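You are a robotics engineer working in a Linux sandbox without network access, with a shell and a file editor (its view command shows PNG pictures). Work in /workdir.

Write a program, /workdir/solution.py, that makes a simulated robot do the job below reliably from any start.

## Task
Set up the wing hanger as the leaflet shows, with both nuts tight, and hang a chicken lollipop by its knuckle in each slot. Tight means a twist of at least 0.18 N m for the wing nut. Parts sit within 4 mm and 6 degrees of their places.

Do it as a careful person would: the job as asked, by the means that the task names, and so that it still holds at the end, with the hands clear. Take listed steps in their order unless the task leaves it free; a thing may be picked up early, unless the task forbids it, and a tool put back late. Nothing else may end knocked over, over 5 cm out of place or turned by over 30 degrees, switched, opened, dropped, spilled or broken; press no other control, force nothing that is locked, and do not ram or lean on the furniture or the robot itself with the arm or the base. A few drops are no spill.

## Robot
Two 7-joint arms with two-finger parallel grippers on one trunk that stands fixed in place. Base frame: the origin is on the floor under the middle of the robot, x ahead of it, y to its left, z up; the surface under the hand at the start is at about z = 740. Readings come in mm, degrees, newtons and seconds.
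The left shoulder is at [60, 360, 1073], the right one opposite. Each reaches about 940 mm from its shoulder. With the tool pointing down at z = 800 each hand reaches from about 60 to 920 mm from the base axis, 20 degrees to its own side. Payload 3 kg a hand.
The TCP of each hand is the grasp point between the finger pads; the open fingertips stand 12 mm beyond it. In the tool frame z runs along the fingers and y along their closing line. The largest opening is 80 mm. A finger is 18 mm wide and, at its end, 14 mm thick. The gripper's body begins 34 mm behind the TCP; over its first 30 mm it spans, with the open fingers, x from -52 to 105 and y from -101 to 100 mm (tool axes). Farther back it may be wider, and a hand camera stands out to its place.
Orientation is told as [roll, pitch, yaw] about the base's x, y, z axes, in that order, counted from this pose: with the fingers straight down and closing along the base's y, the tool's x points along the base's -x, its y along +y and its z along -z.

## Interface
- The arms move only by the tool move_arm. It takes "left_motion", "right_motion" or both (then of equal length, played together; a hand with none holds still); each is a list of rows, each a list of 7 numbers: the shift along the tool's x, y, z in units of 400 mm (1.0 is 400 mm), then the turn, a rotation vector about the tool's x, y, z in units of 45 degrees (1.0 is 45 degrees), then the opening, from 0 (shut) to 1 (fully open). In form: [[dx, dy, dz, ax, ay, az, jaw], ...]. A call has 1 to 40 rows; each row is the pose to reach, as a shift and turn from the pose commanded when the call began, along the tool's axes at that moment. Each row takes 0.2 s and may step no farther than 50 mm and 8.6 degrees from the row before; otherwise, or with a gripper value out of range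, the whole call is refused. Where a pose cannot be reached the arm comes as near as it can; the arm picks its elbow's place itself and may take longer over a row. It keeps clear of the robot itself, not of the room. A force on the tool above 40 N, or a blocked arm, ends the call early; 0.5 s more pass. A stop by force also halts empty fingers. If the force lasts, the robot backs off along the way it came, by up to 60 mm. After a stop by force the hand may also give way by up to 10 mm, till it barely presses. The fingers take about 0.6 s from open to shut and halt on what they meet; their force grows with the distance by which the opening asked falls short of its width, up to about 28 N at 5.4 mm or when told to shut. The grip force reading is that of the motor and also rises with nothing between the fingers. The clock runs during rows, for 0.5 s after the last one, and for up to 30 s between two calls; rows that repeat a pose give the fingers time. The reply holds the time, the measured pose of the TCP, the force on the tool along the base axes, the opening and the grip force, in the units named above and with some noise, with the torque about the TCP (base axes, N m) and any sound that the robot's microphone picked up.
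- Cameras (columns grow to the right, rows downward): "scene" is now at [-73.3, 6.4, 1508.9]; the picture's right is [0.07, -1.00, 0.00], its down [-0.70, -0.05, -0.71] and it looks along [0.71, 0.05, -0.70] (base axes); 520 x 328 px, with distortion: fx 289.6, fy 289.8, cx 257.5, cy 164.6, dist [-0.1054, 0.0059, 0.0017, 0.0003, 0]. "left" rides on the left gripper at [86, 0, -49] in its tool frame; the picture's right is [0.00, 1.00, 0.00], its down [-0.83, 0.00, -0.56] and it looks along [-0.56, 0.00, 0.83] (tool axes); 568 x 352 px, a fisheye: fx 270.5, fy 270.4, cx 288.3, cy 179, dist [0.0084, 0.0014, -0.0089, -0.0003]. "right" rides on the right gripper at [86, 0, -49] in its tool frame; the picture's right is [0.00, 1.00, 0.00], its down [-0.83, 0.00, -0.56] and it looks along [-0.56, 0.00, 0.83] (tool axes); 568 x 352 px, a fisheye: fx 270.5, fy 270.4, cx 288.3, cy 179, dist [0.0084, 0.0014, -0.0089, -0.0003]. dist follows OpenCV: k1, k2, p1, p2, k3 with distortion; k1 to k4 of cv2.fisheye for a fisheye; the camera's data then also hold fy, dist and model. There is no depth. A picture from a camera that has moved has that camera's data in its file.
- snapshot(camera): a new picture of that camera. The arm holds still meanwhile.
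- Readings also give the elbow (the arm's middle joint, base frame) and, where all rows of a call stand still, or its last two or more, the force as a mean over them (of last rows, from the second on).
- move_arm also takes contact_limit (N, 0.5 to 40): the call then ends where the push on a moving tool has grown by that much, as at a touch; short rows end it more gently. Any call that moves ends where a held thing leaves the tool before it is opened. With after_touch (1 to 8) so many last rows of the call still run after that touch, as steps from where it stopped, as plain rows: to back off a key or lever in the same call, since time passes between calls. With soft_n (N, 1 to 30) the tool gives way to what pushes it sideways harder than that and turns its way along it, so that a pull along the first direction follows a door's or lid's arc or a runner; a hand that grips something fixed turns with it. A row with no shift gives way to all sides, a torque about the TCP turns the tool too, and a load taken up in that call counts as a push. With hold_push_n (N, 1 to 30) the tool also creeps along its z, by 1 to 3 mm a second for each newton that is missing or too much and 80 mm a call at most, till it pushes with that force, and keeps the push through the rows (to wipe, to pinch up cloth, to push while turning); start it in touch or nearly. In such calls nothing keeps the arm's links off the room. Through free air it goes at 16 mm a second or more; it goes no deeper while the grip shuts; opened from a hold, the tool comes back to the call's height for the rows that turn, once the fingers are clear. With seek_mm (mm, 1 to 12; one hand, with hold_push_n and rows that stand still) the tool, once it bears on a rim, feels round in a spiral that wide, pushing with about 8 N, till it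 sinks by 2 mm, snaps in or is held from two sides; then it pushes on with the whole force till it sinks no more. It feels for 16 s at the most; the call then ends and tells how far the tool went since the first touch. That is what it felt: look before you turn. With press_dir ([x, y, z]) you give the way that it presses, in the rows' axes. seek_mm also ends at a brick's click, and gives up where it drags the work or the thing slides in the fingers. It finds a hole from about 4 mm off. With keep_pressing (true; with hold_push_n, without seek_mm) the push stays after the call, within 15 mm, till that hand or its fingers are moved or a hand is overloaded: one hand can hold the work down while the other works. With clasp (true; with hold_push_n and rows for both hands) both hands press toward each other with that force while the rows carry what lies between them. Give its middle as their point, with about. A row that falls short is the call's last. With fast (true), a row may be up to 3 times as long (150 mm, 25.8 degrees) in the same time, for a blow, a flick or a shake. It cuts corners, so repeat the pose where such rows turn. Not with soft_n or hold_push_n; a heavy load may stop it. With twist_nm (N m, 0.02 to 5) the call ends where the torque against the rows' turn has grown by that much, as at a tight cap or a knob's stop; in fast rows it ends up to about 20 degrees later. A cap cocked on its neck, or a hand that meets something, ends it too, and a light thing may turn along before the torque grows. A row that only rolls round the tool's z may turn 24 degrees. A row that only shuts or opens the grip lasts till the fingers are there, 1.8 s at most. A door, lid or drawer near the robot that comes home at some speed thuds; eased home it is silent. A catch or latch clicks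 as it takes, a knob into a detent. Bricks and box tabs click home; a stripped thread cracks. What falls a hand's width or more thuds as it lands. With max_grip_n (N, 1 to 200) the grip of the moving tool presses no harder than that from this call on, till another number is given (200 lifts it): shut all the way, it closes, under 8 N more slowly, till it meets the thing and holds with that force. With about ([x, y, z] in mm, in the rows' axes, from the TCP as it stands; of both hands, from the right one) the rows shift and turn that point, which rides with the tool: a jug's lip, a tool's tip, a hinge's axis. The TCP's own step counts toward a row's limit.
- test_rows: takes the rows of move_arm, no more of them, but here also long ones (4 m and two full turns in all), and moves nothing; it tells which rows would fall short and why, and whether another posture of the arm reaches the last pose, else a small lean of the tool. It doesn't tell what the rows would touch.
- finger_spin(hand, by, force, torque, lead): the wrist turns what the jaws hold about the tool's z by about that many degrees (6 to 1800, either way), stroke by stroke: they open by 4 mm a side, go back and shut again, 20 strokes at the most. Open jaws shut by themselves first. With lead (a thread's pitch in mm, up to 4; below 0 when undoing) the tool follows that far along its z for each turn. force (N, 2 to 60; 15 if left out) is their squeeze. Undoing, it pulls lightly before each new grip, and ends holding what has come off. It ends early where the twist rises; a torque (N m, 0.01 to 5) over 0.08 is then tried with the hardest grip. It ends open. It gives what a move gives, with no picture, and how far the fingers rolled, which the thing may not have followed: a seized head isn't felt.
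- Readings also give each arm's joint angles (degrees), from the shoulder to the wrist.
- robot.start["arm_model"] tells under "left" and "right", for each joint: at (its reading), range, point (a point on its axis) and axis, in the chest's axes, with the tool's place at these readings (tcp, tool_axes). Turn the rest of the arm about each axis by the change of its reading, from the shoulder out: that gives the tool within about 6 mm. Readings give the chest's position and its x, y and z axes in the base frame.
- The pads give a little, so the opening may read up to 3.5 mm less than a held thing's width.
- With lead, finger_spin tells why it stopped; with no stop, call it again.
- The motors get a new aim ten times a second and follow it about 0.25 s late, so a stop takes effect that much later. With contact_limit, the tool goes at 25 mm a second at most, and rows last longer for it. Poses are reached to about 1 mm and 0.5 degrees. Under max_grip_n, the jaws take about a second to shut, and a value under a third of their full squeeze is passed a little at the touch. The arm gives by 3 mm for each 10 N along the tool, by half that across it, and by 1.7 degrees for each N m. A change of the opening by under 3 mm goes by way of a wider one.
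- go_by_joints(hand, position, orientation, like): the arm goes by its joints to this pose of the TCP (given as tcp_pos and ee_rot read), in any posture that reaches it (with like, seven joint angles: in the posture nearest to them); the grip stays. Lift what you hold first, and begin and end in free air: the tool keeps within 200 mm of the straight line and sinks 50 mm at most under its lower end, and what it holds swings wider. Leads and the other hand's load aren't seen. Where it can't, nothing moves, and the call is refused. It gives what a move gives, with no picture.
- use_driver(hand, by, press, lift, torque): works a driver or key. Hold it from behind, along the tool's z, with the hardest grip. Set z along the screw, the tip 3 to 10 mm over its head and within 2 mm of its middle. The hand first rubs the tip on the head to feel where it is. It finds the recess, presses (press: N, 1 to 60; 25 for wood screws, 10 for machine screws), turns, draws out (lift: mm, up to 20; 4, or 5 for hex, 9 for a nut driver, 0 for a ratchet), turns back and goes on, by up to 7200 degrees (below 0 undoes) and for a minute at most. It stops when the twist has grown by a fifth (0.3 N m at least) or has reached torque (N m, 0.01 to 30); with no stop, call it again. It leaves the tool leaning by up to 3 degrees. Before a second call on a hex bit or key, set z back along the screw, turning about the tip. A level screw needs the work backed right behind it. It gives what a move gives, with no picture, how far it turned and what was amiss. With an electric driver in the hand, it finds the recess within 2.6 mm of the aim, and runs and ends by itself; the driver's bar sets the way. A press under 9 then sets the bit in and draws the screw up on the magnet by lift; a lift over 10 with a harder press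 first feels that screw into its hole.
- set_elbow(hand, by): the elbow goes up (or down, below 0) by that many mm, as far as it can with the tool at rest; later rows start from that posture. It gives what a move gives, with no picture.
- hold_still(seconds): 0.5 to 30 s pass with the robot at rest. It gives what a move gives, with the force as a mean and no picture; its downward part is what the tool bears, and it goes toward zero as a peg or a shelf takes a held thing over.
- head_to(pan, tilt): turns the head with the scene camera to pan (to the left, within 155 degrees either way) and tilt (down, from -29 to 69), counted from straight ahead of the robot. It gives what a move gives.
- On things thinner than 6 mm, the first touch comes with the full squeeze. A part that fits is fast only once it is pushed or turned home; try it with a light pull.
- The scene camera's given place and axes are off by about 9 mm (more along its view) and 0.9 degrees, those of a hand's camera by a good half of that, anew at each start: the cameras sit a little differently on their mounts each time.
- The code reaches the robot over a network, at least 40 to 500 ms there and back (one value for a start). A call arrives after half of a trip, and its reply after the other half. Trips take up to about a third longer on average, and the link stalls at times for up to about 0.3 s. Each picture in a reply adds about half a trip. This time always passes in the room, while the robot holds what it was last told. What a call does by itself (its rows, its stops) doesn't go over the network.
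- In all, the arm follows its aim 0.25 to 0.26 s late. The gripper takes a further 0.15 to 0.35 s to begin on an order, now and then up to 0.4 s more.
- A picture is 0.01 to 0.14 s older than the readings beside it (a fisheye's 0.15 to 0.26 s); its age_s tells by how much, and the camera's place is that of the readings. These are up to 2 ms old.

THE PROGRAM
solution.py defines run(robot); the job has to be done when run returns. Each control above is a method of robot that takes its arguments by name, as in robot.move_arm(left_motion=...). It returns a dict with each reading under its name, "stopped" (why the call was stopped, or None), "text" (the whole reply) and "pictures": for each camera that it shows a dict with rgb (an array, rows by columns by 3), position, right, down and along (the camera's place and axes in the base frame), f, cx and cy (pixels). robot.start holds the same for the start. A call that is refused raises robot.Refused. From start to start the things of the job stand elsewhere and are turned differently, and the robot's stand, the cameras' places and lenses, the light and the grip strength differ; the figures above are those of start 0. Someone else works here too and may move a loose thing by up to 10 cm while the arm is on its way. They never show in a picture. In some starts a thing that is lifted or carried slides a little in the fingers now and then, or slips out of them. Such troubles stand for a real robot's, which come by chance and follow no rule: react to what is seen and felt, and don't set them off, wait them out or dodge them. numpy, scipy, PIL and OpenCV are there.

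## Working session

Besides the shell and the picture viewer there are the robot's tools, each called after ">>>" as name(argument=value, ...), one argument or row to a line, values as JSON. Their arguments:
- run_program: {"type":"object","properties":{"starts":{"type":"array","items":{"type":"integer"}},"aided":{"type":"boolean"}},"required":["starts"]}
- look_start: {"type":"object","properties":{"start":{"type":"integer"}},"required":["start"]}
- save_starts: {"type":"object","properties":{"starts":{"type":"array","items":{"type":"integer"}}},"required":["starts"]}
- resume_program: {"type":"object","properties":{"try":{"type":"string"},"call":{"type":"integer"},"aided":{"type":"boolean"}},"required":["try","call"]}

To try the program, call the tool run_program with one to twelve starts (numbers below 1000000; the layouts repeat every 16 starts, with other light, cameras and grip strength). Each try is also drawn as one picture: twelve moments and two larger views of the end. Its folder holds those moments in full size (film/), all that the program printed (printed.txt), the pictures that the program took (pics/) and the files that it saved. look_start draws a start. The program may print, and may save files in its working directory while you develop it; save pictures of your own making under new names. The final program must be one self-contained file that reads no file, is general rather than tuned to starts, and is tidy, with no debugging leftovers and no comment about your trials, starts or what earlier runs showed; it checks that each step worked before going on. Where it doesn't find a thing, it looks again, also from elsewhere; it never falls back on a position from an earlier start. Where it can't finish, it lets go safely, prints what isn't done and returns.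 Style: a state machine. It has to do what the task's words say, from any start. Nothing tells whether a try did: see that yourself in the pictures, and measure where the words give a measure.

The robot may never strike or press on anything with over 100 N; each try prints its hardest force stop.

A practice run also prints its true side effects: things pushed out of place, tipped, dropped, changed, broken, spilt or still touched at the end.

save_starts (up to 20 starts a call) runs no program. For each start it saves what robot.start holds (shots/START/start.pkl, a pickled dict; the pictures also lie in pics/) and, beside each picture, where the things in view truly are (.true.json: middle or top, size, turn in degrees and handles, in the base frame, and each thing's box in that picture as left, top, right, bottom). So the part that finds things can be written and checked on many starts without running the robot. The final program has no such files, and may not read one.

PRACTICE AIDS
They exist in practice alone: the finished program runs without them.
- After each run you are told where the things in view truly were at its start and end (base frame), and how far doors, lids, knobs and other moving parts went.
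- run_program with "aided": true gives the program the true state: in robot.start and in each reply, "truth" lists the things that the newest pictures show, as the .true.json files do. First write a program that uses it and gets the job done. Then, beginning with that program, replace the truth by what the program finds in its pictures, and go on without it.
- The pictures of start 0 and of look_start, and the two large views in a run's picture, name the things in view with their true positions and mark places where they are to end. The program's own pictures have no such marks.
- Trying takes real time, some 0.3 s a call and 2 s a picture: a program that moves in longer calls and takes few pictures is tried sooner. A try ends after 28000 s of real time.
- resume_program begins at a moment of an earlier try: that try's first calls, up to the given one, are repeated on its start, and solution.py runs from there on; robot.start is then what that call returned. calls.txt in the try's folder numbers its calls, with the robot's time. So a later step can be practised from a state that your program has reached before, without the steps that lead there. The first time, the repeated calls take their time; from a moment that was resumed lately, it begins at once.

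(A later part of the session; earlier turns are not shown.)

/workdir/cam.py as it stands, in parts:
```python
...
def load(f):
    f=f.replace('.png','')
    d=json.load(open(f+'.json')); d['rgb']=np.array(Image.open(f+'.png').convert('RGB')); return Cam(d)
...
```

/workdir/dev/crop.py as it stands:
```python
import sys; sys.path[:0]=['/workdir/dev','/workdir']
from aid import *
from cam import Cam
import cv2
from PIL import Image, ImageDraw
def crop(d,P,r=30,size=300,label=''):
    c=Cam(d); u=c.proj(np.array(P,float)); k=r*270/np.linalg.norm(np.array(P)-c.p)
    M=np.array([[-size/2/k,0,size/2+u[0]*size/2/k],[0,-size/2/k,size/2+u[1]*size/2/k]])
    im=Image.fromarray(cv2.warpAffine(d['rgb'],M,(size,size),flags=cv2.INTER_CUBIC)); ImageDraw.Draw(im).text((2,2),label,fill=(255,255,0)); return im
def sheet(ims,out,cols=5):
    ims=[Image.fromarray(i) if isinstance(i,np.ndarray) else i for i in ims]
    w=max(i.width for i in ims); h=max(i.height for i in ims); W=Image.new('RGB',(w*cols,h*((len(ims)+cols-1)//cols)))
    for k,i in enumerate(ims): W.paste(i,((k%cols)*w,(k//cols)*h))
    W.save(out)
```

```bash
cd /workdir; cat dev/vision.py; cat dev/shapes.py
```

```text
import cv2
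import numpy as np
from scipy.spatial.transform import Rotation
from motion import *
cv2.setNumThreads(1)
GAMMA = 2.2

def unit(v):
    return v / (np.linalg.norm(v, axis=-1, keepdims=True) + 1e-9)

def turn_of(pose):
    return Rotation.from_euler("ZYX", pose[..., 3:6], degrees=True).as_matrix()

def sample(image, uv):
    flat = np.ascontiguousarray(uv, np.float32).reshape(-1, 2)
    pad = np.zeros((-len(flat) % 1024, 2), np.float32)
    found = cv2.remap(image, np.concatenate([flat, pad]).reshape(-1, 1024, 2), None, cv2.INTER_LINEAR,
                      borderMode=cv2.BORDER_REPLICATE)
    return found.reshape(-1, *image.shape[2:])[:len(flat)].reshape(*uv.shape[:-1], *image.shape[2:])

class View:
    def __init__(self, picture, mount=np.zeros(6), tool=None, gap=80.0):
        self.picture, self.tool, self.gap = picture, tool, gap
        self.focal = np.array([picture["f"], picture["fy"]])
        self.middle = np.array([picture["cx"], picture["cy"]])
        self.dist = np.array(picture["dist"], float)
        self.fisheye = picture["model"] == "fisheye"
        self.rgb = np.asarray(picture["rgb"], np.float32)
        self.size = np.array(self.rgb.shape[1::-1])
        u, _, vt = np.linalg.svd(np.array([picture["right"], picture["down"], picture["along"]], float))
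        self.told = np.array(picture["position"], float), u @ vt
        self.remount(mount)
        soft = cv2.GaussianBlur(self.rgb, (0, 0), 0.6)
        light = np.sqrt(soft.mean(2) + 4)
        log = np.log(cv2.GaussianBlur(self.rgb, (0, 0), 0.8) + 20)
        self.tone = np.dstack([light / 4, 2.5 * (log[..., 0] - log[..., 1]), 2.0 * (log[..., 1] - log[..., 2])])
        self.linear = (self.rgb / 255) ** GAMMA
        self.flows = {}

    def remount(self, mount):
        origin, frame = self.told
        self.origin = origin + mount[:3] @ frame
        self.frame = Rotation.from_rotvec(mount[3:6], degrees=True).as_matrix().T @ frame

    def project(self, points):
        q = (points - self.origin) @ self.frame.T
        k = self.dist
        if self.fisheye:
            r = np.hypot(q[..., 0], q[..., 1]) + 1e-9
            t = np.minimum(np.arctan2(r, q[..., 2]), 1.4)
            s = t * t
            m = q[..., :2] * (t * (1 + s * (k[0] + s * (k[1] + s * (k[2] + s * k[3])))) / r)[..., None]
        else:
            x, y = np.moveaxis(q[..., :2] / np.maximum(q[..., 2:], 1.0), -1, 0)
            s = np.minimum(x * x + y * y, 2.0)
            g = 1 + s * (k[0] + s * (k[1] + s * k[4]))
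            m = np.stack([x * g + 2 * k[2] * x * y + k[3] * (s + 2 * x * x),
                          y * g + k[2] * (s + 2 * y * y) + 2 * k[3] * x * y], -1)
        return m * self.focal + self.middle

    def shows(self, points, margin=3):
        uv = self.project(points)
        inside = ((uv > margin) & (uv < self.size - 1 - margin)).all(-1)
        if self.fisheye:
            inside &= np.linalg.norm(uv - self.middle, axis=-1) < 1.0 * self.focal[0] - margin
        return inside

    def flow(self, blur):
        if blur not in self.flows:
            gx = cv2.Sobel(self.tone, cv2.CV_32F, 1, 0, scale=0.25)
            gy = cv2.Sobel(self.tone, cv2.CV_32F, 0, 1, scale=0.25)
            xx, yy, xy = (gx * gx).sum(2), (gy * gy).sum(2), (gx * gy).sum(2)
            flow = np.dstack([xx - yy, 2 * xy]) / (xx + yy + 0.15 ** 2)[..., None]
            self.flows[blur] = cv2.GaussianBlur(flow, (0, 0), blur) if blur else flow
        return self.flows[blur]

    def trace(self, uv, normal, sign, reach):
        steps = np.arange(-reach - 1.5, reach + 1.6, 0.5)
        along = normal[:, ::-1] * [1, -1]
        line = uv[:, None] + steps[:, None] * normal[:, None]
        tone = sum(sample(self.tone, line + k * along[:, None]) for k in (-1, 0, 1)) / 3
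        change = tone[:, 4:] - tone[:, :-4]
        strength = np.where(sign[:, None] == 0, np.linalg.norm(change, axis=2), sign[:, None] * change[..., 0])
        steps = steps[2:-2]
        a, b, c = strength[:, :-2], strength[:, 1:-1], strength[:, 2:]
        peaks = np.where((b >= a) & (b > c) & (b > 0), np.sqrt(np.abs(b)), 0) * np.exp(-0.5 * (steps[1:-1] / reach) ** 2)
        i, best = np.arange(len(uv)), peaks.argmax(1)
        found, shift = b[i, best], steps[1:-1][best]
        steps = np.arange(-2.5, 2.6, 0.5)
        line = uv[:, None] + (shift[:, None] + steps)[..., None] * normal[:, None]
        light = sum(sample(self.linear, line + k * along[:, None]) for k in (-1, 0, 1))
        change = light[:, 2:] - light[:, :-2]
        rise = np.maximum(0, (change * change[:, 3:6].sum(1, keepdims=True)).sum(2))
        rise = np.maximum(0, rise - 0.4 * rise.max(1, keepdims=True)) + 1e-9
        shift = shift + (rise * steps[1:-1]).sum(1) / rise.sum(1)
        return shift, np.where(peaks[i, best] > 0, found ** 2 / (found ** 2 + 0.15 ** 2), 0)

class Edges:
    """Straight edges between two faces. kinds: 'rim' seen when face one faces the eye, 'outline' when just one does."""
    def __init__(self, rows):
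        self.point, self.tangent, self.one, self.other, self.sign, self.crease = (np.array(c, float) for c in zip(*rows))
    def seen(self, eye):
        ray = unit(eye - self.point)
        one, other = (ray * self.one).sum(1) > 0.03, (ray * self.other).sum(1) > 0.03
        keep = (one != other) | (one & other & (self.crease > 0))
        keep &= one | (self.crease < 2)
        return self.point[keep], (self.tangent * np.where(one, 1, -1)[:, None])[keep], self.sign[keep]

def edge(a, b, one, other, step, sign=0, crease=0):
    a, b = np.array(a, float), np.array(b, float)
    n = max(1, round(np.linalg.norm(b - a) / step))
    return [(a + (b - a) * (i + 0.5) / n, unit(b - a), one, other, sign, crease) for i in range(n)]

Z = np.array([0.0, 0.0, 1.0])

def face(corners, z, step, sign=0):
    """The edges of a level top face whose corners run anticlockwise."""
    pts = [np.array([x, y, z], float) for x, y in corners]
    return [row for a, b in zip(pts, pts[1:] + pts[:1]) for row in edge(a, b, Z, Z, step, sign, 2)]

def block(corners, z0, z1, step, sign=0, crease=0, foot=True):
    pts = [np.array([x, y, 0], float) for x, y in corners]
    walls = [unit(np.cross(b - a, Z)) for a, b in zip(pts, pts[1:] + pts[:1])]
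    rows = []
    for i, (a, b) in enumerate(zip(pts, pts[1:] + pts[:1])):
        rows += edge(a + z1 * Z, b + z1 * Z, Z, walls[i], step, sign, crease)
        rows += edge(a + z1 * Z, a + z0 * Z, walls[i], walls[i - 1], step, sign, crease)
        if foot:
            rows += edge(a + z0 * Z, b + z0 * Z, walls[i], -Z, step, sign, crease)
    return rows

def box(x, y, dx, dy):
    return [(x - dx / 2, y - dy / 2), (x + dx / 2, y - dy / 2), (x + dx / 2, y + dy / 2), (x - dx / 2, y + dy / 2)]

def ring(x, y, radius, n):
    return [(x + radius * np.cos(a), y + radius * np.sin(a)) for a in np.arange(n) * 2 * np.pi / n]

class Cone:
    def __init__(self, r0, z0, r1, z1, n):
        part = (np.arange(n) + 0.5) / n
        self.r, self.z, self.slope = r0 + (r1 - r0) * part, z0 + (z1 - z0) * part, (r0 - r1) / (z1 - z0)
    def seen(self, eye):
        cos = (self.r - self.slope * (eye[2] - self.z)) / (np.hypot(*eye[:2]) + 1e-9)
        keep = np.tile(np.abs(cos) < 0.95, 2)
        spread = np.arccos(np.clip(cos, -1, 1))
        angle = np.arctan2(eye[1], eye[0]) + np.r_[spread, -spread]
        out = np.stack([np.cos(angle), np.sin(angle), 0 * angle], 1)
        point = out * np.tile(self.r, 2)[:, None] + np.tile(self.z, 2)[:, None] * Z
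        return point[keep], unit(np.cross(eye - point, out + self.slope * Z))[keep], np.zeros(keep.sum())

class Ball:
    def __init__(self, z, radius, n):
        self.centre, self.radius, self.angle = z * Z, radius, np.arange(n) * 2 * np.pi / n
    def seen(self, eye):
        ray = unit(eye - self.centre)
        a = unit(np.cross(ray, [0.3, 0.1, 1.0]))
        out = np.outer(np.cos(self.angle), a) + np.outer(np.sin(self.angle), np.cross(ray, a))
        sin = self.radius / np.linalg.norm(eye - self.centre)
        return self.centre + self.radius * (out * np.sqrt(1 - sin * sin) + ray * sin), np.cross(ray, out), np.zeros(len(out))

def contour(shape, view, pose):
    turn = turn_of(pose)
    eye = (view.origin - pose[:3]) @ turn
    point, tangent, sign = (np.concatenate(c) for c in zip(*(part.seen(eye) for part in shape)))
    keep = view.shows(point @ turn.T + pose[:3]) & ~view.hidden(point @ turn.T + pose[:3])
    return point[keep], tangent[keep], sign[keep], len(keep)

def _hidden(self, points):
    if self.tool is None:
        return np.zeros(points.shape[:-1], bool)
    frame = axes(self.tool)
    eye, p = (self.origin - self.tool[:3]) @ frame, (points - self.tool[:3]) @ frame
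    hidden = np.zeros(points.shape[:-1], bool)
    for x in (10.0, 0.0, -10.0):
        part = (x - eye[0]) / np.minimum(p[..., 0] - eye[0], -1e-6)
        y = np.abs(eye[1] + part * (p[..., 1] - eye[1])) - self.gap / 2
        z = eye[2] + part * (p[..., 2] - eye[2])
        hidden |= (part < 1) & (z < 13.5) & (y > -1) & (y < 15.5 + np.maximum(0, -z) * 1.1)
    return hidden
View.hidden = _hidden

def imaged(view, point, tangent, pose):
    turn = turn_of(pose)
    p = point @ turn.T + pose[:3]
    uv = view.project(p)
    along = unit(view.project(p + 0.2 * tangent @ turn.T) - uv)
    return uv, along[:, ::-1] * [-1, 1]

def likeness(shape, views, pose):
    total = count = 0
    for view in views:
        point, tangent, _, _ = contour(shape, view, pose)
        if len(point):
            uv, n = imaged(view, point, tangent, pose)
            want = np.stack([n[:, 0] ** 2 - n[:, 1] ** 2, 2 * n[:, 0] * n[:, 1]], 1)
            total += (sample(view.flow(0), uv) * want).sum()
            count += len(point)
    return total / (count + 4)

def scan(shape, view, pose, shifts, blur):
    """How well the shape fits the picture at the pose moved by each of the shifts."""
    point, tangent, _, _ = contour(shape, view, pose)
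    if len(point) < 6:
        return np.zeros(len(shifts))
    _, n = imaged(view, point, tangent, pose)
    want = np.stack([n[:, 0] ** 2 - n[:, 1] ** 2, 2 * n[:, 0] * n[:, 1]], 1)
    uv = view.project((point @ turn_of(pose).T + pose[:3])[None] + shifts[:, None])
    inside = ((uv > 0) & (uv < view.size - 1)).all(-1)
    return ((sample(view.flow(blur), uv) * want).sum(2) * inside).sum(1) / (len(point) + 4)

def grid(span, step):
    xs, ys = (np.arange(-(s // step), s // step + 1) * step for s in np.broadcast_to(span, 2))
    return np.array([(x, y, 0.0) for x in xs for y in ys])

def solve(shape, views, start, spread, reaches, set_mount=False):
    """Gauss-Newton fit of the shape's edges to the pictures. start holds the pose and, with set_mount, the camera's mount."""
    x, free = np.array(start, float), np.flatnonzero(spread)
    prior = 1 / np.array(spread, float)[free] ** 2
    for reach in reaches:
        marks = []
        for view in views:
            if set_mount: view.remount(x[6:])
            point, tangent, sign, _ = contour(shape, view, x[:6])
            if len(point):
                uv, normal = imaged(view, point, tangent, x[:6])
                shift, weight = view.trace(uv, normal, sign, reach)
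                marks.append((view, point, uv + shift[:, None] * normal, normal, weight))
        if not marks:
            break
        def misses(x):
            turn, out = turn_of(x[:6]), []
            for view, point, target, normal, _ in marks:
                if set_mount: view.remount(x[6:])
                out.append(((view.project(point @ turn.T + x[:3]) - target) * normal).sum(1))
            return np.concatenate(out)
        weight = np.concatenate([m[4] for m in marks])
        miss = misses(x)
        slope = np.stack([(misses(x + 0.01 * np.eye(len(x))[i]) - miss) / 0.01 for i in free], 1)
        step = np.zeros(len(free))
        for scale in (reach, reach / 2, reach / 3, reach / 3, reach / 4):
            w = weight / (1 + ((miss + slope @ step) / max(scale, 0.5)) ** 2) ** 2
            step = -np.linalg.solve((slope.T * w) @ slope + np.diag(prior), (slope.T * w) @ miss + prior * (x - start)[free])
        x[free] += step
    solve.last = (miss + slope @ step, weight, (slope.T * w) @ slope + np.diag(prior)) if marks else None
    if set_mount:
        for view in views: view.remount(x[6:])
    return x
from vision import *

def pan_shape():
    rows = block(box(0, 0, 130, 300), 1.5, 18, 7, sign=1)
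    for y in (125, -125):
        rows += face(box(0, y, 22.5, 22.5), 32.2, 3.8, -1) + face(box(0, y, 15.3, 15.3), 32.2, 3.8, 1)
    return [Edges(rows)]

def rail_shape(c=4.0,w=5.25,e=93.5,t=45,sp=22,L=140,hh=22,hl=90,hw=10):
    half = [(sp, -L)]
    for y0, y1 in ((-e, -69-w), (-69+w, -23-w), (-23+w, 23-w), (23+w, 69-w), (69+w, e)):
        half += [(sp, y0), (t - c, y0), (t, y0 + c), (t, y1 - c), (t - c, y1), (sp, y1)]
    half += [(sp, L)]
    rows = face(half + [(-x, -y) for x, y in half], 4, 4.5)
    for y in (125, -125):
        rows += face(ring(0, y, 4, 8), 4, 9)
    return [Edges(rows)]

def post_shape():
    return [Edges(block(box(0, 0, 14, 14), 0, 100, 3.5, crease=1)), Cone(3, 102, 3, 116, 7), Edges(face(ring(0, 0, 3, 8), 117, 9))]

def holder_shape(L=110,W=30,h=20):
    return [Edges(block(box(0, 0, L, W), 0, h, 5, crease=1))]

PAN, RAIL, POST = pan_shape(), rail_shape(), post_shape()
```

```bash
cd /workdir; cat dev/aided1.py; cat dev/aid.py; cat dev/dbg.py
```

```text
from aid import *
SG={'left':1,'right':-1}
PARK={h:at((340,380*SG[h],1030)) for h in SG}
CAL=[(-40,30,210,0,0,0),(-40,-20,135,20,0,22),(-10,80,130,75,10,0),(-20,60,120,0,20,0),(-100,40,120,0,-22,0),(-40,120,135,-20,0,-22),(0,120,135,-85,-5,0)]
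def pull(h,p,m=15):
    p=p.copy(); d=SHOULDER[h]-p[:3]; d[2]=0; d/=np.linalg.norm(d)
    while slack(h,p)<m: p[:3]+=5*d
    return p
class Job(Aid):
    def chk(s,h,ok,tag=''):
        if not ok: s.H[h].log('FAIL '+tag); s.snap(h,'fail'); s.snap('scene','fail'); raise Stop
    def trans(s,h,p,z=None,rest=2,**k):
        H=s.H[h]; z=max(H.aim[2],p[2]) if z is None else z
        st=[]
        if z>H.aim[2]+1: st+=[level(H.aim,z)]*2
        st+=[level(p,z)]
        if z>p[2]+1: st+=[level(p,z),p]
        s.chk(h,H.move(*st,rest=rest,**k),'trans')
    def use(s,h):
        o='left' if h=='right' else 'right'
        if np.linalg.norm(s.H[o].aim[:3]-PARK[o][:3])>5: s.trans(o,PARK[o],rest=0)
        return s.H[h]
    def start(s):
        for h in SG: s.trans(h,PARK[h],rest=0)
        s.H['left'].reply=s.r.head_to(pan=0,tilt=48); s.H['left'].move(rest=2)
        s.snap('scene','survey'); s.T0=s.T; s.pan=np.mean([t['centre'] for t in s.find('hanger post')],0)+[10,-215,-42]; s.pyaw=0
    def calib(s,h):
        H=s.use(h); g=SG[h]
        for v in CAL:
            p=pull(h,at((s.pan[0]+v[0],s.pan[1]+g*v[1],782+v[2]),g*v[3],v[4],g*v[5]))
            s.chk(h,H.move(p,rest=2,jaw=80)); s.snap(h,'cal')
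        H.move(at((H.aim[0]-40,H.aim[1],960)))
    def look(s,h,name,c,pose,tag):
        s.trans(h,pose,z=max(pose[2],s.H[h].aim[2],900)); s.snap(h,tag); t=s.find(name,c[:2])
        if t is None or np.linalg.norm(np.array(t['centre'][:2])-c[:2])>2:
            print('MOVED?',name,c,show(t))
        return t
    def sockets(s):
        s.snap('scene','pan'); t=s.find('drip pan')
        if t:
            t=t[0]; c=np.array(t['centre'],float)
            if np.linalg.norm(c-s.pan)>0.5 or t['yaw']!=-90: print('PAN',show(t))
            s.pan=c; s.pyaw=wrap(t['yaw']+90,180)
        P=[np.array(t['centre']) for t in s.find('hanger post') if abs(t['centre'][2]-812)<2 and abs(t['centre'][1]-s.pan[1])<150]
        if len(P)==2:
            P.sort(key=lambda p:p[1]); d=P[1]-P[0]; c=(P[0]+P[1])/2; yw=np.degrees(np.arctan2(-d[0],d[1]))
            if np.linalg.norm(c[:2]-s.pan[:2])>.4 or abs(yw-s.pyaw)>.1: print('PAN by posts',c,yw)
            s.pan[:2]=c[:2]; s.pyaw=yw
        return [s.pan+g*125*heading(s.pyaw+90) for g in(1,-1)]
    def inhand(s,h,name,tag):
        s.snap(h,tag); H=s.H[h]; t=s.find(name,H.pose[:3]-[0,0,20])
        if t is None: print(tag,'not seen'); return np.zeros(3)
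        d=np.array(t['centre'])-H.pose[:3]; print(f"{H.reply['time']:.0f}s",tag,'off',d,'yaw',t['yaw'],'tilt',t['tilt'],'gap',H.gap,'F',H.force); return d
    def post(s,which):
        S=s.sockets()[which]; S[2]=842
        s.snap('scene'); ps=[t for t in s.find('hanger post',T=s.T0)]; ps.sort(key=lambda t:t['centre'][0])
        c=np.array(ps[1-which]['centre'],float); c[2]=838
        for pitch,h in [(p,h) for p in(0,-12,-20,-26) for h in('left','right')]:
            if min(slack(h,at(c,0,pitch)),slack(h,at(S,0,pitch)),slack(h,up(at(S,0,pitch),60)))>8: break
        print('post',which,h,pitch); H=s.use(h); g=at(c,0,pitch)
        t=s.look(h,'hanger post',c,pull(h,g+[-30,0,110,0,0,0]),'post far'); H.move(up(g,60),jaw=45,rest=2); s.snap(h,'post near')
        t=s.find('hanger post',c[:2]); g[:2]=t['centre'][:2]
        s.chk(h,H.settle(g,pace=20)); H.grip(0); H.move(rest=1); H.log('gripped'); s.inhand(h,'hanger post','post gripped')
        s.chk(h,H.move(up(g,25),up(g,60),pace=15,rest=2),'lift'); s.inhand(h,'hanger post','post lifted')
        p=at(S,s.pyaw,pitch); s.chk(h,H.move(level(p,898),level(p,880),rest=2,pace=30),'carry')
        d=s.inhand(h,'hanger post','post over')
        if np.hypot(*d[:2])>1.2: p[:2]-=d[:2]
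        H.settle(level(p,876)); s.snap(h,'post over2'); H.move(level(p,830),pace=5,contact_limit=6); H.log('seated')
        H.grip(35); H.move(up(H.aim,70),rest=2); s.snap(h,'post done'); print(show(s.find('hanger post',S[:2])))
    def rail(s):
        s.sockets(); h='left' if s.pan[1]>-10 else 'right'; H=s.use(h)
        t=s.find('slotted rail',T=s.T0)[0]; c=np.array(t['centre'],float); yaw=-90*SG[h]
        t=s.look(h,'slotted rail',c,at((c[0]-10,c[1],960)),'rail far')
        c=np.array(t['centre'],float); yaw=yaw+wrap(t['yaw']-yaw,180); g=at((*c[:2],769.5),yaw)
        H.move(level(g,900),jaw=45,rest=2); s.snap(h,'rail mid')
        H.move(level(g,830),jaw=45,rest=2); s.snap(h,'rail near'); t=s.find('slotted rail')[0]; print(show(t)); g[:2]=t['centre'][:2]; g[3]=yaw+wrap(t['yaw']-yaw,180)
        s.chk(h,H.settle(g,pace=20)); H.grip(0); H.move(rest=1); H.log('gripped'); s.inhand(h,'slotted rail','rail gripped')
        s.chk(h,H.move(up(g,25),level(g,900),pace=15,rest=2),'lift'); s.inhand(h,'slotted rail','rail lifted')
        s.sockets(); P=[np.array(t['centre']) for t in s.find('hanger post')]; print('posts',P)
        p=at((*s.pan[:2],900),-90*SG[h]+s.pyaw); s.chk(h,H.move(p,pace=25,rest=2),'carry'); d=s.inhand(h,'slotted rail','rail over')
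        if np.hypot(*d[:2])>1.2: p[:2]-=d[:2]
        H.settle(level(p,893)); s.snap(h,'rail over2'); H.move(level(p,865),pace=5,contact_limit=6); H.log('seated')
        H.grip(35); H.move(up(H.aim,70),rest=2); s.snap(h,'rail done'); print(show(s.find('slotted rail')[0]))
    def picknut(s,h,c):
        H=s.use(h)
        t=s.look(h,'wing nut',c,at((c[0]-10,c[1],880)),'nut far'); c=np.array(t['centre'],float); yaw=wrap(t['yaw'],180)
        g=at((*c[:2],c[2]+13.5),yaw); H.move(up(g,50),jaw=30,rest=2); s.snap(h,'nut near'); t=s.find('wing nut',c[:2])
        if np.linalg.norm(np.array(t['centre'])-c)>1: print('MOVED',show(t)); return s.picknut(h,np.array(t['centre'],float))
        s.chk(h,H.settle(g,pace=15)); H.grip(0); H.move(rest=1); H.log('gripped'); s.inhand(h,'wing nut','nut gripped')
        s.chk(h,H.move(up(g,40),pace=20,rest=2),'lift'); s.inhand(h,'wing nut','nut lifted')
    def nut(s,which,c):
        S=s.sockets()[which]; h='left' if which==0 or slack('left',at((*S[:2],890)))>15 else 'right'
        if slack(h,at(c))<15:
            s.picknut('left',c); H=s.H['left']; c=np.array([s.pan[0]-150,s.pan[1]-20,760]); s.trans('left',at((*c[:2],780)),z=820)
            H.move(level(H.aim,768),pace=4,contact_limit=3); H.log('put'); H.grip(30); H.move(up(H.aim,80))
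        s.picknut(h,c); H=s.H[h]
        p=at((*S[:2],915),0); s.trans(h,p,z=920); d=s.inhand(h,'wing nut','nut over')
        t=s.find('hanger post',S[:2]); print(show(t))
        if np.hypot(*d[:2])>1.3: p[:2]-=d[:2]
        H.settle(level(p,899)); s.snap(h,'nut over2'); H.move(level(p,880),pace=3,contact_limit=3); H.log('touch')
        if which==0:
            for i in range(3):
                H.call('finger_spin',by=1440,lead=1,torque=0.25); s.inhand(h,'wing nut','spun')
                if 'twist' in H.reply['text'] or 'tight' in H.reply['text']: break
        else:
            y0=90+SG[h]*-20
            for i in range(20):
                a=H.aim.copy(); b=a.copy(); b[3]=y0-180 if i else -90; b[2]=max(884,b[2]-0.5)
                if i==0: y0=90
                ok=H.move(b,turn=23,twist_nm=0.1); H.log('stroke %d'%i)
                if not ok: break
                if i<2: s.inhand(h,'wing nut','stroke')
                b2=b.copy(); b2[3]=y0
                H.grip(44); H.move(b2,turn=23,rest=1)
                if i<3 or i%4==0:
                    t=None; s.snap(h,'nut open'); t=s.find('wing nut',S[:2]); print(show(t))
                    if t: b2[2]=max(t['centre'][2]+13.5,884); H.move(b2)
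                H.grip(0)
            for k in range(16):
                H.move(H.aim+[0,0,0,-2,0,0],rest=2); H.log('tighten')
                if abs(H.torque[2])>0.36: break
            H.grip(44)
        H.move(up(H.aim,50)); H.move(at((*S[:2],940)),rest=2); s.snap(h,'nut done'); print(show(s.find('wing nut',S[:2]))); s.sockets()
    def hang(s):
        slots=[(1,69),(1,23),(1,-23),(1,-69),(-1,69),(-1,23),(-1,-23),(-1,-69)]
        for side,y in slots:
            s.sockets(); ex,ey=heading(s.pyaw),heading(s.pyaw+90)
            L=[t for t in s.find('chicken lollipop') if t['tilt']<20 and t['centre'][2]<810]
            def P(x,z,yaw,pitch): c=s.pan+side*x*ex+y*ey; return at((*c[:2],z),s.pyaw+yaw,pitch)
            plan=None
            for pitch in(0,-12,-22):
                for h in('right','left'):
                    for t in sorted(L,key=lambda t:-t['centre'][1]):
                        c=np.array(t['centre'],float); g=at((*c[:2],c[2]+37),0,pitch)
                        if plan is None and min(slack(h,g),slack(h,P(68,877,0,pitch)),slack(h,P(26,870,0,pitch)))>8: plan=(h,pitch,c,g)
            print('slot',side,y,plan)
            if plan is None: continue
            h,pitch,c,g=plan; H=s.use(h)
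            t=s.look(h,'chicken lollipop',c,pull(h,g+[-10,0,80,0,0,0]),'lol near'); c=np.array(t['centre'],float)
            g[:3]=c+[0,0,37]
            oth=[np.array(t['centre'][:2])-c[:2] for t in L]; oth=[o for o in oth if np.linalg.norm(o)>20]
            def room(yw): return min([np.linalg.norm(o-k*heading(yw+90)[:2]) for o in oth for k in(-40,-20,20,40)]+[40])-abs(yw)*.05
            g[3]=max(range(-75,76,15),key=room) if pitch==0 else 0
            H.move(up(g,40),jaw=36); s.chk(h,H.settle(g,pace=15,tol=.6)); H.grip(0); H.move(rest=1); H.log('gripped'); s.inhand(h,'chicken lollipop','lol gripped')
            s.chk(h,H.move(level(g,930),pace=20,rest=2),'lift'); s.inhand(h,'chicken lollipop','lol lifted')
            q=P(72,930,0,pitch)
            if side>0: s.chk(h,H.move(level(H.aim,970),level(q,970),level(q,970),level(q,885),pace=30,rest=2),'carry')
            else:
                w=q-np.r_[ey*(y+170),0,0,0]
                s.chk(h,H.move(w,w,q,level(q,885),pace=30,rest=2),'carry')
            d=s.inhand(h,'chicken lollipop','lol before'); o=np.zeros(6)
            if np.hypot(*d[:2])>1.3: o[:2]=-d[:2]
            H.settle(P(56,877,0,pitch)+o); s.snap(h,'lol entry')
            H.move(P(27,877,0,pitch)+o,pace=5,contact_limit=3); H.log('slid'); s.snap(h,'lol in')
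            H.move(level(H.aim,862),pace=3,contact_limit=2.5); H.log('lowered')
            H.grip(27); H.move(up(H.aim,25),pace=15); H.move(up(H.aim,50),rest=2); s.snap(h,'lol done'); print(show(s.find('chicken lollipop',H.aim[:2])))
def lying(j):
    h='left'; H=j.use(h); t=[t for t in j.find('wing nut',T=j.T0) if t['tilt']>20][0]
    a=90 if abs(t['yaw'])>150 else 180
    spot=np.array([j.pan[0]-150,j.pan[1]+270,750.]); 
    if a==180: spot[1]+=15
    for k,(t1,t2,g) in enumerate([(0,58,200),(15,52,200),(0,58,10),(15,52,10),(22,48,200),(8,55,200)]):
        c=np.array(t['centre'],float); a=a+wrap(t['yaw']+90-a,180); yaw=wrap(a-180-50)+50; z0=740 if c[2]<752 else 750
        print('--- variant',t1,t2,g,show(t),'a',a)
        p=at(c+4*heading(a),yaw,-t1); p[:3]+=heading(a)*t1*0.05
        j.trans(h,level(p,z0+110),jaw=48); j.snap(h,'lying far'); H.move(level(p,z0+70),rest=2); j.snap(h,'lying near')
        t=j.find('wing nut',c[:2]); 
        if np.linalg.norm(np.array(t['centre'])-c)>2: print('MOVED',show(t)); continue
        H.settle(level(p,z0+21)); H.move(level(H.aim,z0+8),pace=3,contact_limit=2.5); H.move(rest=2); H.log('down')
        H.grip(0,max_grip_n=g); H.move(rest=3); H.log('grip'); j.snap(h,'lying gripped'); print(show(j.find('wing nut',c[:2])))
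        ok=H.move(level(H.aim,z0+60),pace=15,rest=2); j.inhand(h,'wing nut','lying lifted')
        if H.gap<20:
            H.grip(48,max_grip_n=200); H.move(level(H.aim,850),rest=2); j.snap(h,'lost'); t=j.find('wing nut',c[:2]); print('LOST',show(t))
        else:
            q=at(spot,90,t2); H.move(level(H.aim,850),at((*spot[:2],850),90,0),level(q,820),level(q,790),rest=2); j.inhand(h,'wing nut','lying turned')
            H.move(level(q,760),pace=3,contact_limit=2.5); H.log('placed'); j.snap(h,'lying placed'); print(show(j.find('wing nut',spot[:2])))
            H.move(up(H.aim,.7)); H.grip(44,max_grip_n=200); H.move(rest=3); H.move(level(H.aim,830),at((*spot[:2],850),90,0),rest=2); j.snap(h,'lying done'); t=j.find('wing nut',spot[:2]); print('RESULT',show(t)); a=-90 if t['tilt']>20 else a
            if t['tilt']>20: a=90
        if t['tilt']<20:
            c=np.array(t['centre'],float); yaw=90+wrap(t['yaw']+90-90,180); p=at(c+[0,0,7],yaw,35); H.move(level(p,820),jaw=48); H.settle(p,pace=15); H.grip(0); H.move(level(p,820),pace=20)
            p=at((*spot[:2],820),0,-35); H.move(p,level(p,780)); H.move(level(p,760),pace=3,contact_limit=2.5); H.grip(48); H.move(rest=3); H.move(level(H.aim,820),at((*spot[:2],850)),rest=2)
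            j.snap(h,'laid'); t=j.find('wing nut',spot[:2]); print('laid',show(t)); a=0
            if t['tilt']<20: return
def run(robot):
    j=Job(robot)
    try:
        j.start()
        if any(t['tilt']>20 for t in j.find('wing nut',T=j.T0)): return lying(j)
        j.calib('right'); j.calib('left'); j.post(1); j.post(0); j.rail()
        N=[t for t in j.find('wing nut',T=j.T0) if t['tilt']<20]; N.sort(key=lambda t:t['centre'][1])
        for w,t in zip((1,0),N): j.nut(w,np.array(t['centre'],float))
        j.hang()
        for h in SG: j.trans(h,PARK[h])
        j.snap('scene','end')
    except Stop: pass
import pickle, numpy as np
from motion import *
np.set_printoptions(precision=1,suppress=True,linewidth=170)
class Stop(Exception): pass
class Aid:
    def __init__(s,robot):
        s.r=robot; s.H={h:Hand(robot,h) for h in('left','right')}; s.n=0
        s.f=open('shots.pkl','wb')
    def snap(s,cam,tag=''):
        r=s.r.snapshot(camera=cam); d=dict(r['pictures'][cam]); T=r.get('truth') or []
        if isinstance(T,dict): T=T.get('things',T)
        d.update(tag=tag,cam=cam,truth=T,pose={h:s.H[h].pose for h in s.H},gap={h:s.H[h].gap for h in s.H})
        pickle.dump(d,s.f); s.f.flush(); s.T=T
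        return T
    def find(s,name,near=None,T=None):
        o=[t for t in (s.T if T is None else T) if name in t['name']]
        if near is None: return o
        if not o: return None
        return min(o,key=lambda t:np.linalg.norm(np.array(t['centre'])[:len(near)]-near))
def show(t): return None if t is None else (t['name'],t['centre'],t['yaw'],t['tilt'],t['foot_top_z'])
def shots(path):
    o=[]
    with open(path if path.endswith('.pkl') else path+'/shots.pkl','rb') as f:
        while True:
            try: o.append(pickle.load(f))
            except Exception: return o
import sys,glob,time,pickle,os; sys.path[:0]=['/workdir/dev','/workdir']
from vision import *
from aid import shots, show
from crop import sheet
from PIL import Image, ImageDraw
np.set_printoptions(precision=2,suppress=True,linewidth=170)
def mk(d,mount=None):
    c=d['cam']
    if c=='scene': return View(d)
    return View(d,np.zeros(6) if mount is None else mount[c],d['pose'][c],d['gap'][c])
def draw(v,items,centre=None,r=None,size=360,label=''):
    if centre is None: M=np.array([[-1.,0,v.size[0]-1],[0,-1,v.size[1]-1]])*size/360; wh=tuple((v.size*size/360).astype(int))
    else:
        u=v.project(np.array(centre[:3],float)); k=size/2/(r*v.focal[0]/np.linalg.norm(np.array(centre[:3])-v.origin))
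        M=np.array([[-k,0,size/2+u[0]*k],[0,-k,size/2+u[1]*k]]); wh=(size,size)
    if not v.fisheye: M=-M; M[:,2]+=wh
    im=Image.fromarray(cv2.warpAffine(np.clip(v.rgb*1.25,0,255).astype(np.uint8),M,wh,flags=cv2.INTER_CUBIC)); D=ImageDraw.Draw(im)
    for (shape,pose),col in zip(items,[(0,255,0),(255,0,255),(0,255,255),(255,0,0)]*9):
        if pose is None: continue
        p,t,s,_=contour(shape,v,pose)
        if len(p):
            uv,n=imaged(v,p,t,pose)
            for q in uv@M[:,:2].T+M[:,2]: D.ellipse([q[0]-.8,q[1]-.8,q[0]+.8,q[1]+.8],fill=col)
    D.text((2,2),label,fill=(255,255,0)); return im
def tr(d,name,near=None):
    o=[t for t in d['truth'] if name in t['name']]
    if near is None: return o
    return min(o,key=lambda t:np.linalg.norm(np.array(t['centre'])[:len(near)]-near)) if o else None
from shapes import *
def load(r):
    S=shots('/workdir/runs/'+r); f='/workdir/runs/'+r+'/mount.pkl'
    P=np.mean([t['centre'] for t in tr(S[0],'hanger post')],0)+[10,-215,-58]
    if not os.path.exists(f):
        M={}
        for c in('left','right'):
            V=[mk(d) for d in S if d['tag']=='cal' and d['cam']==c]
            M[c]=solve(PAN,V,np.r_[P,np.zeros(9)],[20,20,10,5,0,0,10,10,10,1,1,1],[16,12,8,5,3,2,2,1.5],True)[6:]
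        pickle.dump(M,open(f,'wb'))
    return S,pickle.load(open(f,'rb')),P
RUNS=['012_start1','012_start3','012_start6','013_start4','013_start7','013_start8','013_start11']
def tune(make,q,D,spread,steps=(.5,.3),reach=[2,1.5],idx=None):
    q=np.array(q,float)
    def cost(q):
        sh=make(*q); o=[]
        for V,p in D:
            solve(sh,V,p,spread,reach); m,w,H=solve.last; o.append(np.sum(w*np.log(1+(m/.5)**2))/w.sum())
        return np.mean(o)
    for st in steps:
        for k in (range(len(q)) if idx is None else idx):
            f=[cost(q+np.eye(len(q))[k]*st*j) for j in(-1,0,1)]; den=f[0]-2*f[1]+f[2]
            q[k]+=st*np.clip(.5*(f[0]-f[2])/den if den>0 else 2*np.sign(f[0]-f[2]),-2,2)
        print(q,round(f[1],3))
    return q
def errs(shape,D,spread,reach=[4,3,2,1.5],label=''):
    E=[]
    for V,p in D:
        x=solve(shape,V,p,spread,reach); R=Rotation.from_euler('z',V[0].tool[3],degrees=True).as_matrix(); E.append(np.r_[(x-p)[:3]@R,(x-p)[3:],likeness(shape,V,x)])
    print(label,len(E),'mean',np.mean(E,0),'sd',np.std(E,0),'minlike',round(np.min(E,0)[6],2)); return np.array(E)
```

```bash
cd /workdir; cat dev/t7.py; cat cam.py; cat dev/crop.py; ls runs shots; cat tab.py; python3 -c "
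import json
T=json.load(open([f for f in __import__('glob').glob('shots/0/**/*scene*.true.json',recursive=True)][0]))
T=T if isinstance(T,list) else T.get('things',T)
for t in T: print(t)
"
```

```text
from dbg import *
def turned(rows, M):
    return [(M @ p, M @ t, M @ a, M @ b, s, c) for p, t, a, b, s, c in rows]
def nut(r0=8,r1=6.5,h=10.5,rh=3,th=1.75,a=9.3,az=3.4,bz=12,R=16,cz=17.8,d=14,e=10.3,f=8.2,fz=17,H=20):
    wing=[(7.6,3),(a,az),(R,bz),(R,cz),(d,H),(e,H),(f,fz),(6.5,10.5)]
    rows=[r for r in block(wing,-th,th,2.2,crease=1) if r[0][0]>7.3 or r[0][1]>10.5]
    M=np.array([[1,0,0],[0,0,-1],[0,1,0.]])
    rows=turned(rows,M); rows+=turned(rows,np.diag([-1.,-1,1]))
    rows+=[r for r in face(ring(0,0,r1,18),h,9) if abs(r[0][1])>1.5]+face(ring(0,0,rh,9),h,9)
    rows+=[r for r in block(ring(0,0,r0,20),0,1,9) if r[0][2]==0]
    return [Edges(rows),Cone(r0,0,r1,h,4)]
def lol(rm=18,zm=20,rb=4.15,z0=44,z1=66,rk=8.2,zk=75.5):
    return [Ball(zm,rm,26),Cone(rb,z0,rb,z1,8),Ball(zk,rk,20)]
if __name__=='__main__':
  G={}
  for r in RUNS:
    S,M,P=load(r)
    for tag in('nut far','nut near','nut lifted','nut over2','nut open','nut done'):
        for d in [d for d in S if d['tag']==tag][-1:]:
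            v=mk(d,M); t=tr(d,'nut',v.tool[:3])
            if t: G.setdefault(tag,[]).append(([v],at((*t['centre'][:2],t['foot_top_z'][0]),t['yaw'])))
    for tag in('lol near','lol before','lol entry','lol done'):
        for d in [d for d in S if d['tag']==tag][:6]:
            v=mk(d,M); t=tr(d,'lollipop',v.tool[:2])
            if t: G.setdefault(tag,[]).append(([v],at((*t['centre'][:2],t['foot_top_z'][0]))))
  q=tune(nut,[8,6.5,10.5,3,1.75,9.3,3.4,12,16,17.8,14,10.3,8.2,17,20],G['nut far']+G['nut near'],[1,1,0,2,0,0])
  ql=tune(lol,[18,20,4.15,44,66,8.2,75.5],G['lol near'],[1,1,0,0,0,0],idx=[0,1,2,5,6],steps=(1,.5))
  ims=[]
  for k,D in G.items():
    sh=nut(*q) if 'nut' in k else lol(*ql); sp=[3,3,0,10,0,0] if 'nut' in k else [3,3,3,0,1,1]
    errs(sh,D,sp,label=k)
    for V,p in D[1:3]:
        x=solve(sh,V,p,sp,[4,3,2,1.5]); ims.append(draw(V[0],[(sh,x)],x[:3]+[0,0,10 if 'nut' in k else 45],22 if 'nut' in k else 55,size=300,label=k))
  sheet(ims[::2]+ims[1::2],'v/a.png',5)
import numpy as np, cv2, json
from PIL import Image
class Cam:
    def __init__(s,d):
        s.p=np.array(d['position'],float)
        M=np.array([d['right'],d['down'],d['along']],float)
        u,_,vt=np.linalg.svd(M); s.M=u@vt
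        s.f=np.array([d['f'],d.get('fy',d['f'])]); s.c=np.array([d['cx'],d['cy']]); s.k=np.array(d['dist'],float); s.fish=d['model']=='fisheye'
        s.rgb=d.get('rgb')
    def proj(s,P):
        q=(np.asarray(P,float)-s.p)@s.M.T
        if s.fish:
            r=np.hypot(q[...,0],q[...,1])+1e-9; t=np.arctan2(r,q[...,2]); k=s.k
            td=t*(1+k[0]*t**2+k[1]*t**4+k[2]*t**6+k[3]*t**8)
            return q[...,:2]*(td/r)[...,None]*s.f+s.c
        x=q[...,0]/q[...,2]; y=q[...,1]/q[...,2]; r2=x*x+y*y; k=s.k
        g=1+k[0]*r2+k[1]*r2**2+k[4]*r2**3
        return np.stack([x*g+2*k[2]*x*y+k[3]*(r2+2*x*x),y*g+k[2]*(r2+2*y*y)+2*k[3]*x*y],-1)*s.f+s.c
    def ray(s,uv):
        m=(np.asarray(uv,float)-s.c)/s.f; k=s.k
        if s.fish:
            td=np.linalg.norm(m,axis=-1)+1e-9; t=td.copy()
            for _ in range(12): t=td/(1+k[0]*t**2+k[1]*t**4+k[2]*t**6+k[3]*t**8)
            q=np.concatenate([m*(np.sin(t)/td)[...,None],np.cos(t)[...,None]],-1)
        else:
            x=m[...,0].copy();y=m[...,1].copy()
            for _ in range(12):
                r2=x*x+y*y; g=1+k[0]*r2+k[1]*r2**2+k[4]*r2**3
                x,y=(m[...,0]-2*k[2]*x*y-k[3]*(r2+2*x*x))/g,(m[...,1]-k[2]*(r2+2*y*y)-2*k[3]*x*y)/g
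            q=np.stack([x,y,np.ones_like(x)],-1); q/=np.linalg.norm(q,axis=-1,keepdims=True)
        return q@s.M
    def hit(s,uv,z):
        d=s.ray(uv); return s.p+d*((z-s.p[2])/d[...,2])[...,None]
    def plane(s,o,a,b,na,nb,res):
        u=(np.arange(na)-(na-1)/2)*res; v=(np.arange(nb)-(nb-1)/2)*res
        P=np.asarray(o,float)+u[None,:,None]*np.asarray(a,float)+v[:,None,None]*np.asarray(b,float)
        uv=s.proj(P).astype(np.float32)
        return cv2.remap(s.rgb,uv[...,0],uv[...,1],cv2.INTER_CUBIC)
def load(f):
    f=f.replace('.png','')
    d=json.load(open(f+'.json')); d['rgb']=np.array(Image.open(f+'.png').convert('RGB')); return Cam(d)
def grid(im,res,step=10):
    im=im.copy(); h,w=im.shape[:2]
    for k in range(-100,101):
        x=int(round((w-1)/2+k*step/res)); y=int(round((h-1)/2+k*step/res))
        col=(255,0,0) if k==0 else (0,255,255) if k%5==0 else (0,160,0)
        if 0<=x<w: im[::4,x]=col
        if 0<=y<h: im[y,::4]=col
    return im
from scipy.spatial.transform import Rotation as Rot
def cal(c,x):
    import copy
    c=copy.copy(c); x=np.array(x,float)
    c.p=c.p+x[:3]@c.M; c.M=Rot.from_rotvec(x[3:6],degrees=True).as_matrix().T@c.M; return c
X0={'left':[-3.33,4.85,-12.271,0.006,0.234,0.933],'right':[0.531,0.725,-4.584,0.196,0.005,0.442]}
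import sys; sys.path[:0]=['/workdir/dev','/workdir']
from aid import *
from cam import Cam
import cv2
from PIL import Image, ImageDraw
def crop(d,P,r=30,size=300,label=''):
    c=Cam(d); u=c.proj(np.array(P,float)); k=r*270/np.linalg.norm(np.array(P)-c.p)
    M=np.array([[-size/2/k,0,size/2+u[0]*size/2/k],[0,-size/2/k,size/2+u[1]*size/2/k]])
    im=Image.fromarray(cv2.warpAffine(d['rgb'],M,(size,size),flags=cv2.INTER_CUBIC)); ImageDraw.Draw(im).text((2,2),label,fill=(255,255,0)); return im
def sheet(ims,out,cols=5):
    ims=[Image.fromarray(i) if isinstance(i,np.ndarray) else i for i in ims]
    w=max(i.width for i in ims); h=max(i.height for i in ims); W=Image.new('RGB',(w*cols,h*((len(ims)+cols-1)//cols)))
    for k,i in enumerate(ims): W.paste(i,((k%cols)*w,(k//cols)*h))
    W.save(out)
runs:
002_start1
003_start0
004_start0
005_start0
006_start0
007_start0
008_start0
009_start0
009_start13
009_start4
010_start0
010_start13
010_start4
011_start1
011_start3
011_start6
011_start7
012_start1
012_start3
012_start6
013_start0
013_start11
013_start14
013_start4
013_start7
013_start8
013_start9
014_start11
014_start4

shots:
0
1
10
11
12
13
14
15
2
3
4
5
6
7
8
9
import json,pickle,sys
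for s in range(16):
    th={}
    for c in ['scene','left','right']:
        for t in json.load(open(f'shots/{s}/pics/000_{c}.true.json'))['things']:
            th[(t['name'],tuple(t['centre']))]=t
    d=pickle.load(open(f'shots/{s}/start.pkl','rb'))
    print('START',s,d['left_tcp_pos'],d['right_tcp_pos'],d['head pan, tilt'])
    lol=[]
    for k in sorted(th):
        t=th[k]
        if t['name'].startswith('chicken'): lol.append((tuple(int(x) for x in t['centre']),t['tilt'])); continue
        print('  ',t['name'],t['centre'],t['size'],t['yaw'],t['tilt'])
    print('   lol',len(lol),lol)
{'name': 'hanger post', 'centre': [685.0, 275.0, 808.0], 'size': [14.0, 14.0, 117.0], 'yaw': -90.0, 'tilt': 0, 'foot_top_z': [750.0, 867.0], 'box': [202, 141, 210, 164]}
{'name': 'hanger post', 'centre': [755.0, 275.0, 808.0], 'size': [14.0, 14.0, 117.0], 'yaw': -90.0, 'tilt': 0, 'foot_top_z': [750.0, 867.0], 'box': [206, 129, 213, 151]}
{'name': 'slotted rail', 'centre': [580.0, 100.0, 761.0], 'size': [280.0, 90.0, 22.0], 'yaw': -90.0, 'tilt': 0, 'foot_top_z': [750.0, 772.0], 'box': [211, 178, 293, 200]}
{'name': 'chicken lollipop', 'centre': [603.0, -252.0, 796.0], 'size': [36.0, 36.0, 84.0], 'yaw': 78.0, 'tilt': 0, 'foot_top_z': [754.0, 838.0], 'box': [350, 170, 362, 192]}
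{'name': 'chicken lollipop', 'centre': [629.0, -311.0, 792.0], 'size': [36.0, 36.0, 84.0], 'yaw': 30.0, 'tilt': 0, 'foot_top_z': [750.0, 834.0], 'box': [365, 167, 378, 188]}
{'name': 'chicken lollipop', 'centre': [704.0, -250.0, 796.0], 'size': [36.0, 36.0, 84.0], 'yaw': -90.0, 'tilt': 0, 'foot_top_z': [754.0, 838.0], 'box': [345, 154, 355, 170]}
{'name': 'chicken lollipop', 'centre': [735.0, -349.0, 782.0], 'size': [36.0, 36.0, 84.0], 'yaw': -114.0, 'tilt': 0, 'foot_top_z': [740.0, 824.0], 'box': [368, 155, 379, 168]}
{'name': 'chicken lollipop', 'centre': [584.0, -121.0, 792.0], 'size': [36.0, 36.0, 84.0], 'yaw': -141.0, 'tilt': 0, 'foot_top_z': [750.0, 834.0], 'box': [312, 173, 322, 195]}
{'name': 'chicken lollipop', 'centre': [637.0, -180.0, 796.0], 'size': [36.0, 36.0, 84.0], 'yaw': -90.0, 'tilt': 0, 'foot_top_z': [754.0, 838.0], 'box': [327, 163, 338, 183]}
{'name': 'chicken lollipop', 'centre': [704.0, -180.0, 796.0], 'size': [36.0, 36.0, 84.0], 'yaw': -90.0, 'tilt': 0, 'foot_top_z': [754.0, 838.0], 'box': [326, 149, 336, 169]}
{'name': 'chicken lollipop', 'centre': [775.0, -227.0, 796.0], 'size': [36.0, 36.0, 84.0], 'yaw': -87.0, 'tilt': 0, 'foot_top_z': [754.0, 838.0], 'box': [336, 146, 346, 157]}
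{'name': 'wing nut', 'centre': [542.0, 283.0, 760.0], 'size': [32.0, 16.0, 20.0], 'yaw': -149.0, 'tilt': 0, 'foot_top_z': [750.0, 770.0]}
{'name': 'wing nut', 'centre': [615.0, 459.0, 747.0], 'size': [32.0, 16.0, 20.0], 'yaw': 179.0, 'tilt': 96, 'foot_top_z': [734.0, 759.0]}
{'name': 'steel dish', 'centre': [670.0, -215.0, 756.0], 'size': [150.0, 280.0, 12.0], 'yaw': -90.0, 'tilt': 0, 'foot_top_z': [750.0, 762.0], 'box': [317, 146, 369, 206]}
{'name': 'yellow prep board', 'centre': [670.0, 60.0, 755.0], 'size': [760.0, 320.0, 30.0], 'yaw': -90.0, 'tilt': 0, 'foot_top_z': [740.0, 770.0], 'box': [151, 141, 378, 213]}
{'name': 'drip pan', 'centre': [730.0, 60.0, 766.0], 'size': [300.0, 130.0, 32.0], 'yaw': -90.0, 'tilt': 0, 'foot_top_z': [750.0, 782.0], 'box': [225, 144, 307, 174]}
```

View /workdir/start0/pics/000_scene.png

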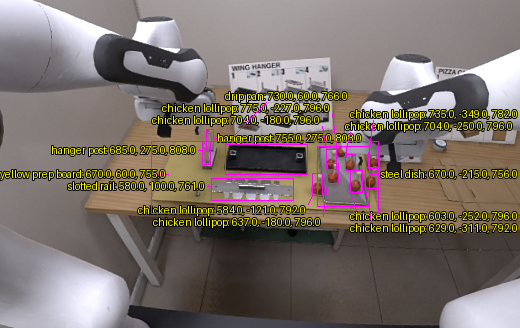

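```bash
cd /workdir; cat > tab2.py <<'E'
import json,pickle,sys
for s in range(16):
    th={}
    for c in ['scene','left','right']:
        for t in json.load(open(f'shots/{s}/pics/000_{c}.true.json'))['things']:
            th[(t['name'],tuple(t['centre']))]=t
    P=[t['centre'] for t in th.values() if 'post' in t['name']]
    B=[t['centre'] for t in th.values() if 'board' in t['name']]
    px,py=(B[0][0]+60,B[0][1])
    f=lambda t:(int(t['centre'][0]-px),int(t['centre'][1]-py),int(t['centre'][2]))
    print('S',s,'pan',px,py,'rail',[(f(t),int(t['yaw'])) for t in th.values() if 'rail' in t['name']],'nut',[(f(t),int(t['yaw']),t['tilt']) for t in th.values() if 'nut' in t['name']])
    print('    ',' '.join('%d,%d,%d'%f(t)+('L%d'%t['yaw'] if t['tilt']>20 else '') for t in sorted(th.values(),key=lambda t:-t['centre'][1]) if 'lolli' in t['name']))
E
python3 tab2.py
```

```text
S 0 pan 730.0 60.0 rail [((-150, 40, 761), -90)] nut [((-188, 223, 760), -149, 0), ((-115, 399, 747), 179, 96)]
     -146,-181,792 -93,-240,796 -26,-240,796 45,-287,796 -26,-310,796 -127,-312,796 -101,-371,792 5,-409,782
S 1 pan 580.0 10.0 rail [((-186, 5, 761), -97)] nut [((-219, 227, 760), -61, 0), ((-199, 282, 760), -83, 0)]
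     -11,-181,792 -84,-220,796 -142,-245,796 -32,-255,796 -26,-310,796 -95,-327,796 43,-329,796 -115,-403,782
S 2 pan 680.0 -40.0 rail [((-158, -2, 761), 86)] nut [((-166, 199, 760), -160, 0), ((-219, 303, 760), 24, 0)]
     -32,-182,792 -160,-240,796 -93,-240,796 26,-243,796 -26,-310,796 222,-387,754L-38 -179,-404,782 -75,-472,754L-36
S 3 pan 730.0 10.0 rail [((-150, 40, 761), -90)] nut [((-194, 253, 760), 1, 0), ((-236, 277, 750), -84, 0)]
     -131,-166,792 -46,-230,796 -161,-240,796 30,-282,796 -93,-310,796 -15,-368,792 57,-371,792 -156,-372,792
S 4 pan 730.0 -90.0 rail [((-150, 40, 761), -90)] nut [((-192, 221, 760), -65, 0), ((-147, 262, 760), 145, 0)]
     -240,-219,782 -93,-240,796 -26,-240,796 41,-240,796 -155,-299,796 41,-310,796 -14,-311,796 -131,-465,754L-5
S 5 pan 580.0 60.0 rail [((-187, -8, 761), -109)] nut [((-112, 242, 760), 73, 0), ((-115, 332, 760), -55, 0)]
     -173,-225,796 -93,-240,796 -26,-240,796 41,-240,796 1,-299,796 17,-371,792 -41,-405,782 -159,-462,754L9
S 6 pan 680.0 -40.0 rail [((-150, 40, 761), -90)] nut [((-209, 262, 760), -20, 0), ((-211, 373, 760), -89, 0)]
     -52,-172,792 -107,-181,792 -160,-240,796 41,-240,796 -100,-271,796 -239,-294,782 -26,-310,796 41,-310,796
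S 7 pan 730.0 10.0 rail [((-150, 40, 761), -90)] nut [((-115, 284, 760), -69, 0), ((-185, 352, 760), 124, 0)]
     -205,-181,792 -93,-240,796 -26,-240,796 28,-294,796 -93,-310,796 -26,-310,796 -180,-314,796 30,-372,792
S 8 pan 680.0 60.0 rail [((-150, 40, 761), -90)] nut [((-256, 218, 750), 81, 0), ((-110, 321, 760), -168, 0)]
     -93,-180,792 -26,-240,796 41,-240,796 -177,-266,796 -240,-294,782 -93,-310,796 -26,-310,796 54,-393,788
S 9 pan 630.0 10.0 rail [((-183, 62, 761), -75)] nut [((-235, 258, 750), -89, 0), ((-160, 404, 747), 180, 96)]
     -108,-164,792 -190,-180,792 -26,-240,796 99,-258,792 32,-291,796 -160,-310,796 -26,-310,796 -103,-313,796
S 10 pan 580.0 60.0 rail [((-150, 40, 761), -90)] nut [((-187, 247, 760), -79, 0), ((-125, 279, 760), -159, 0)]
     -160,-240,796 -93,-240,796 41,-240,796 -21,-282,796 41,-310,796 -168,-368,792 -81,-370,792 8,-458,754L137
S 11 pan 730.0 60.0 rail [((-150, 40, 761), -90)] nut [((-195, 215, 760), 136, 0), ((-183, 320, 760), 85, 0)]
     -204,-160,792 60,-229,796 -43,-231,796 -93,-240,796 -149,-264,796 -26,-310,796 -86,-326,796 58,-327,796Traceback (most recent call last):
  File "/workdir/tab2.py", line 9, in <module>
    px,py=(B[0][0]+60,B[0][1])
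           ~^^^
IndexError: list index out of range
```

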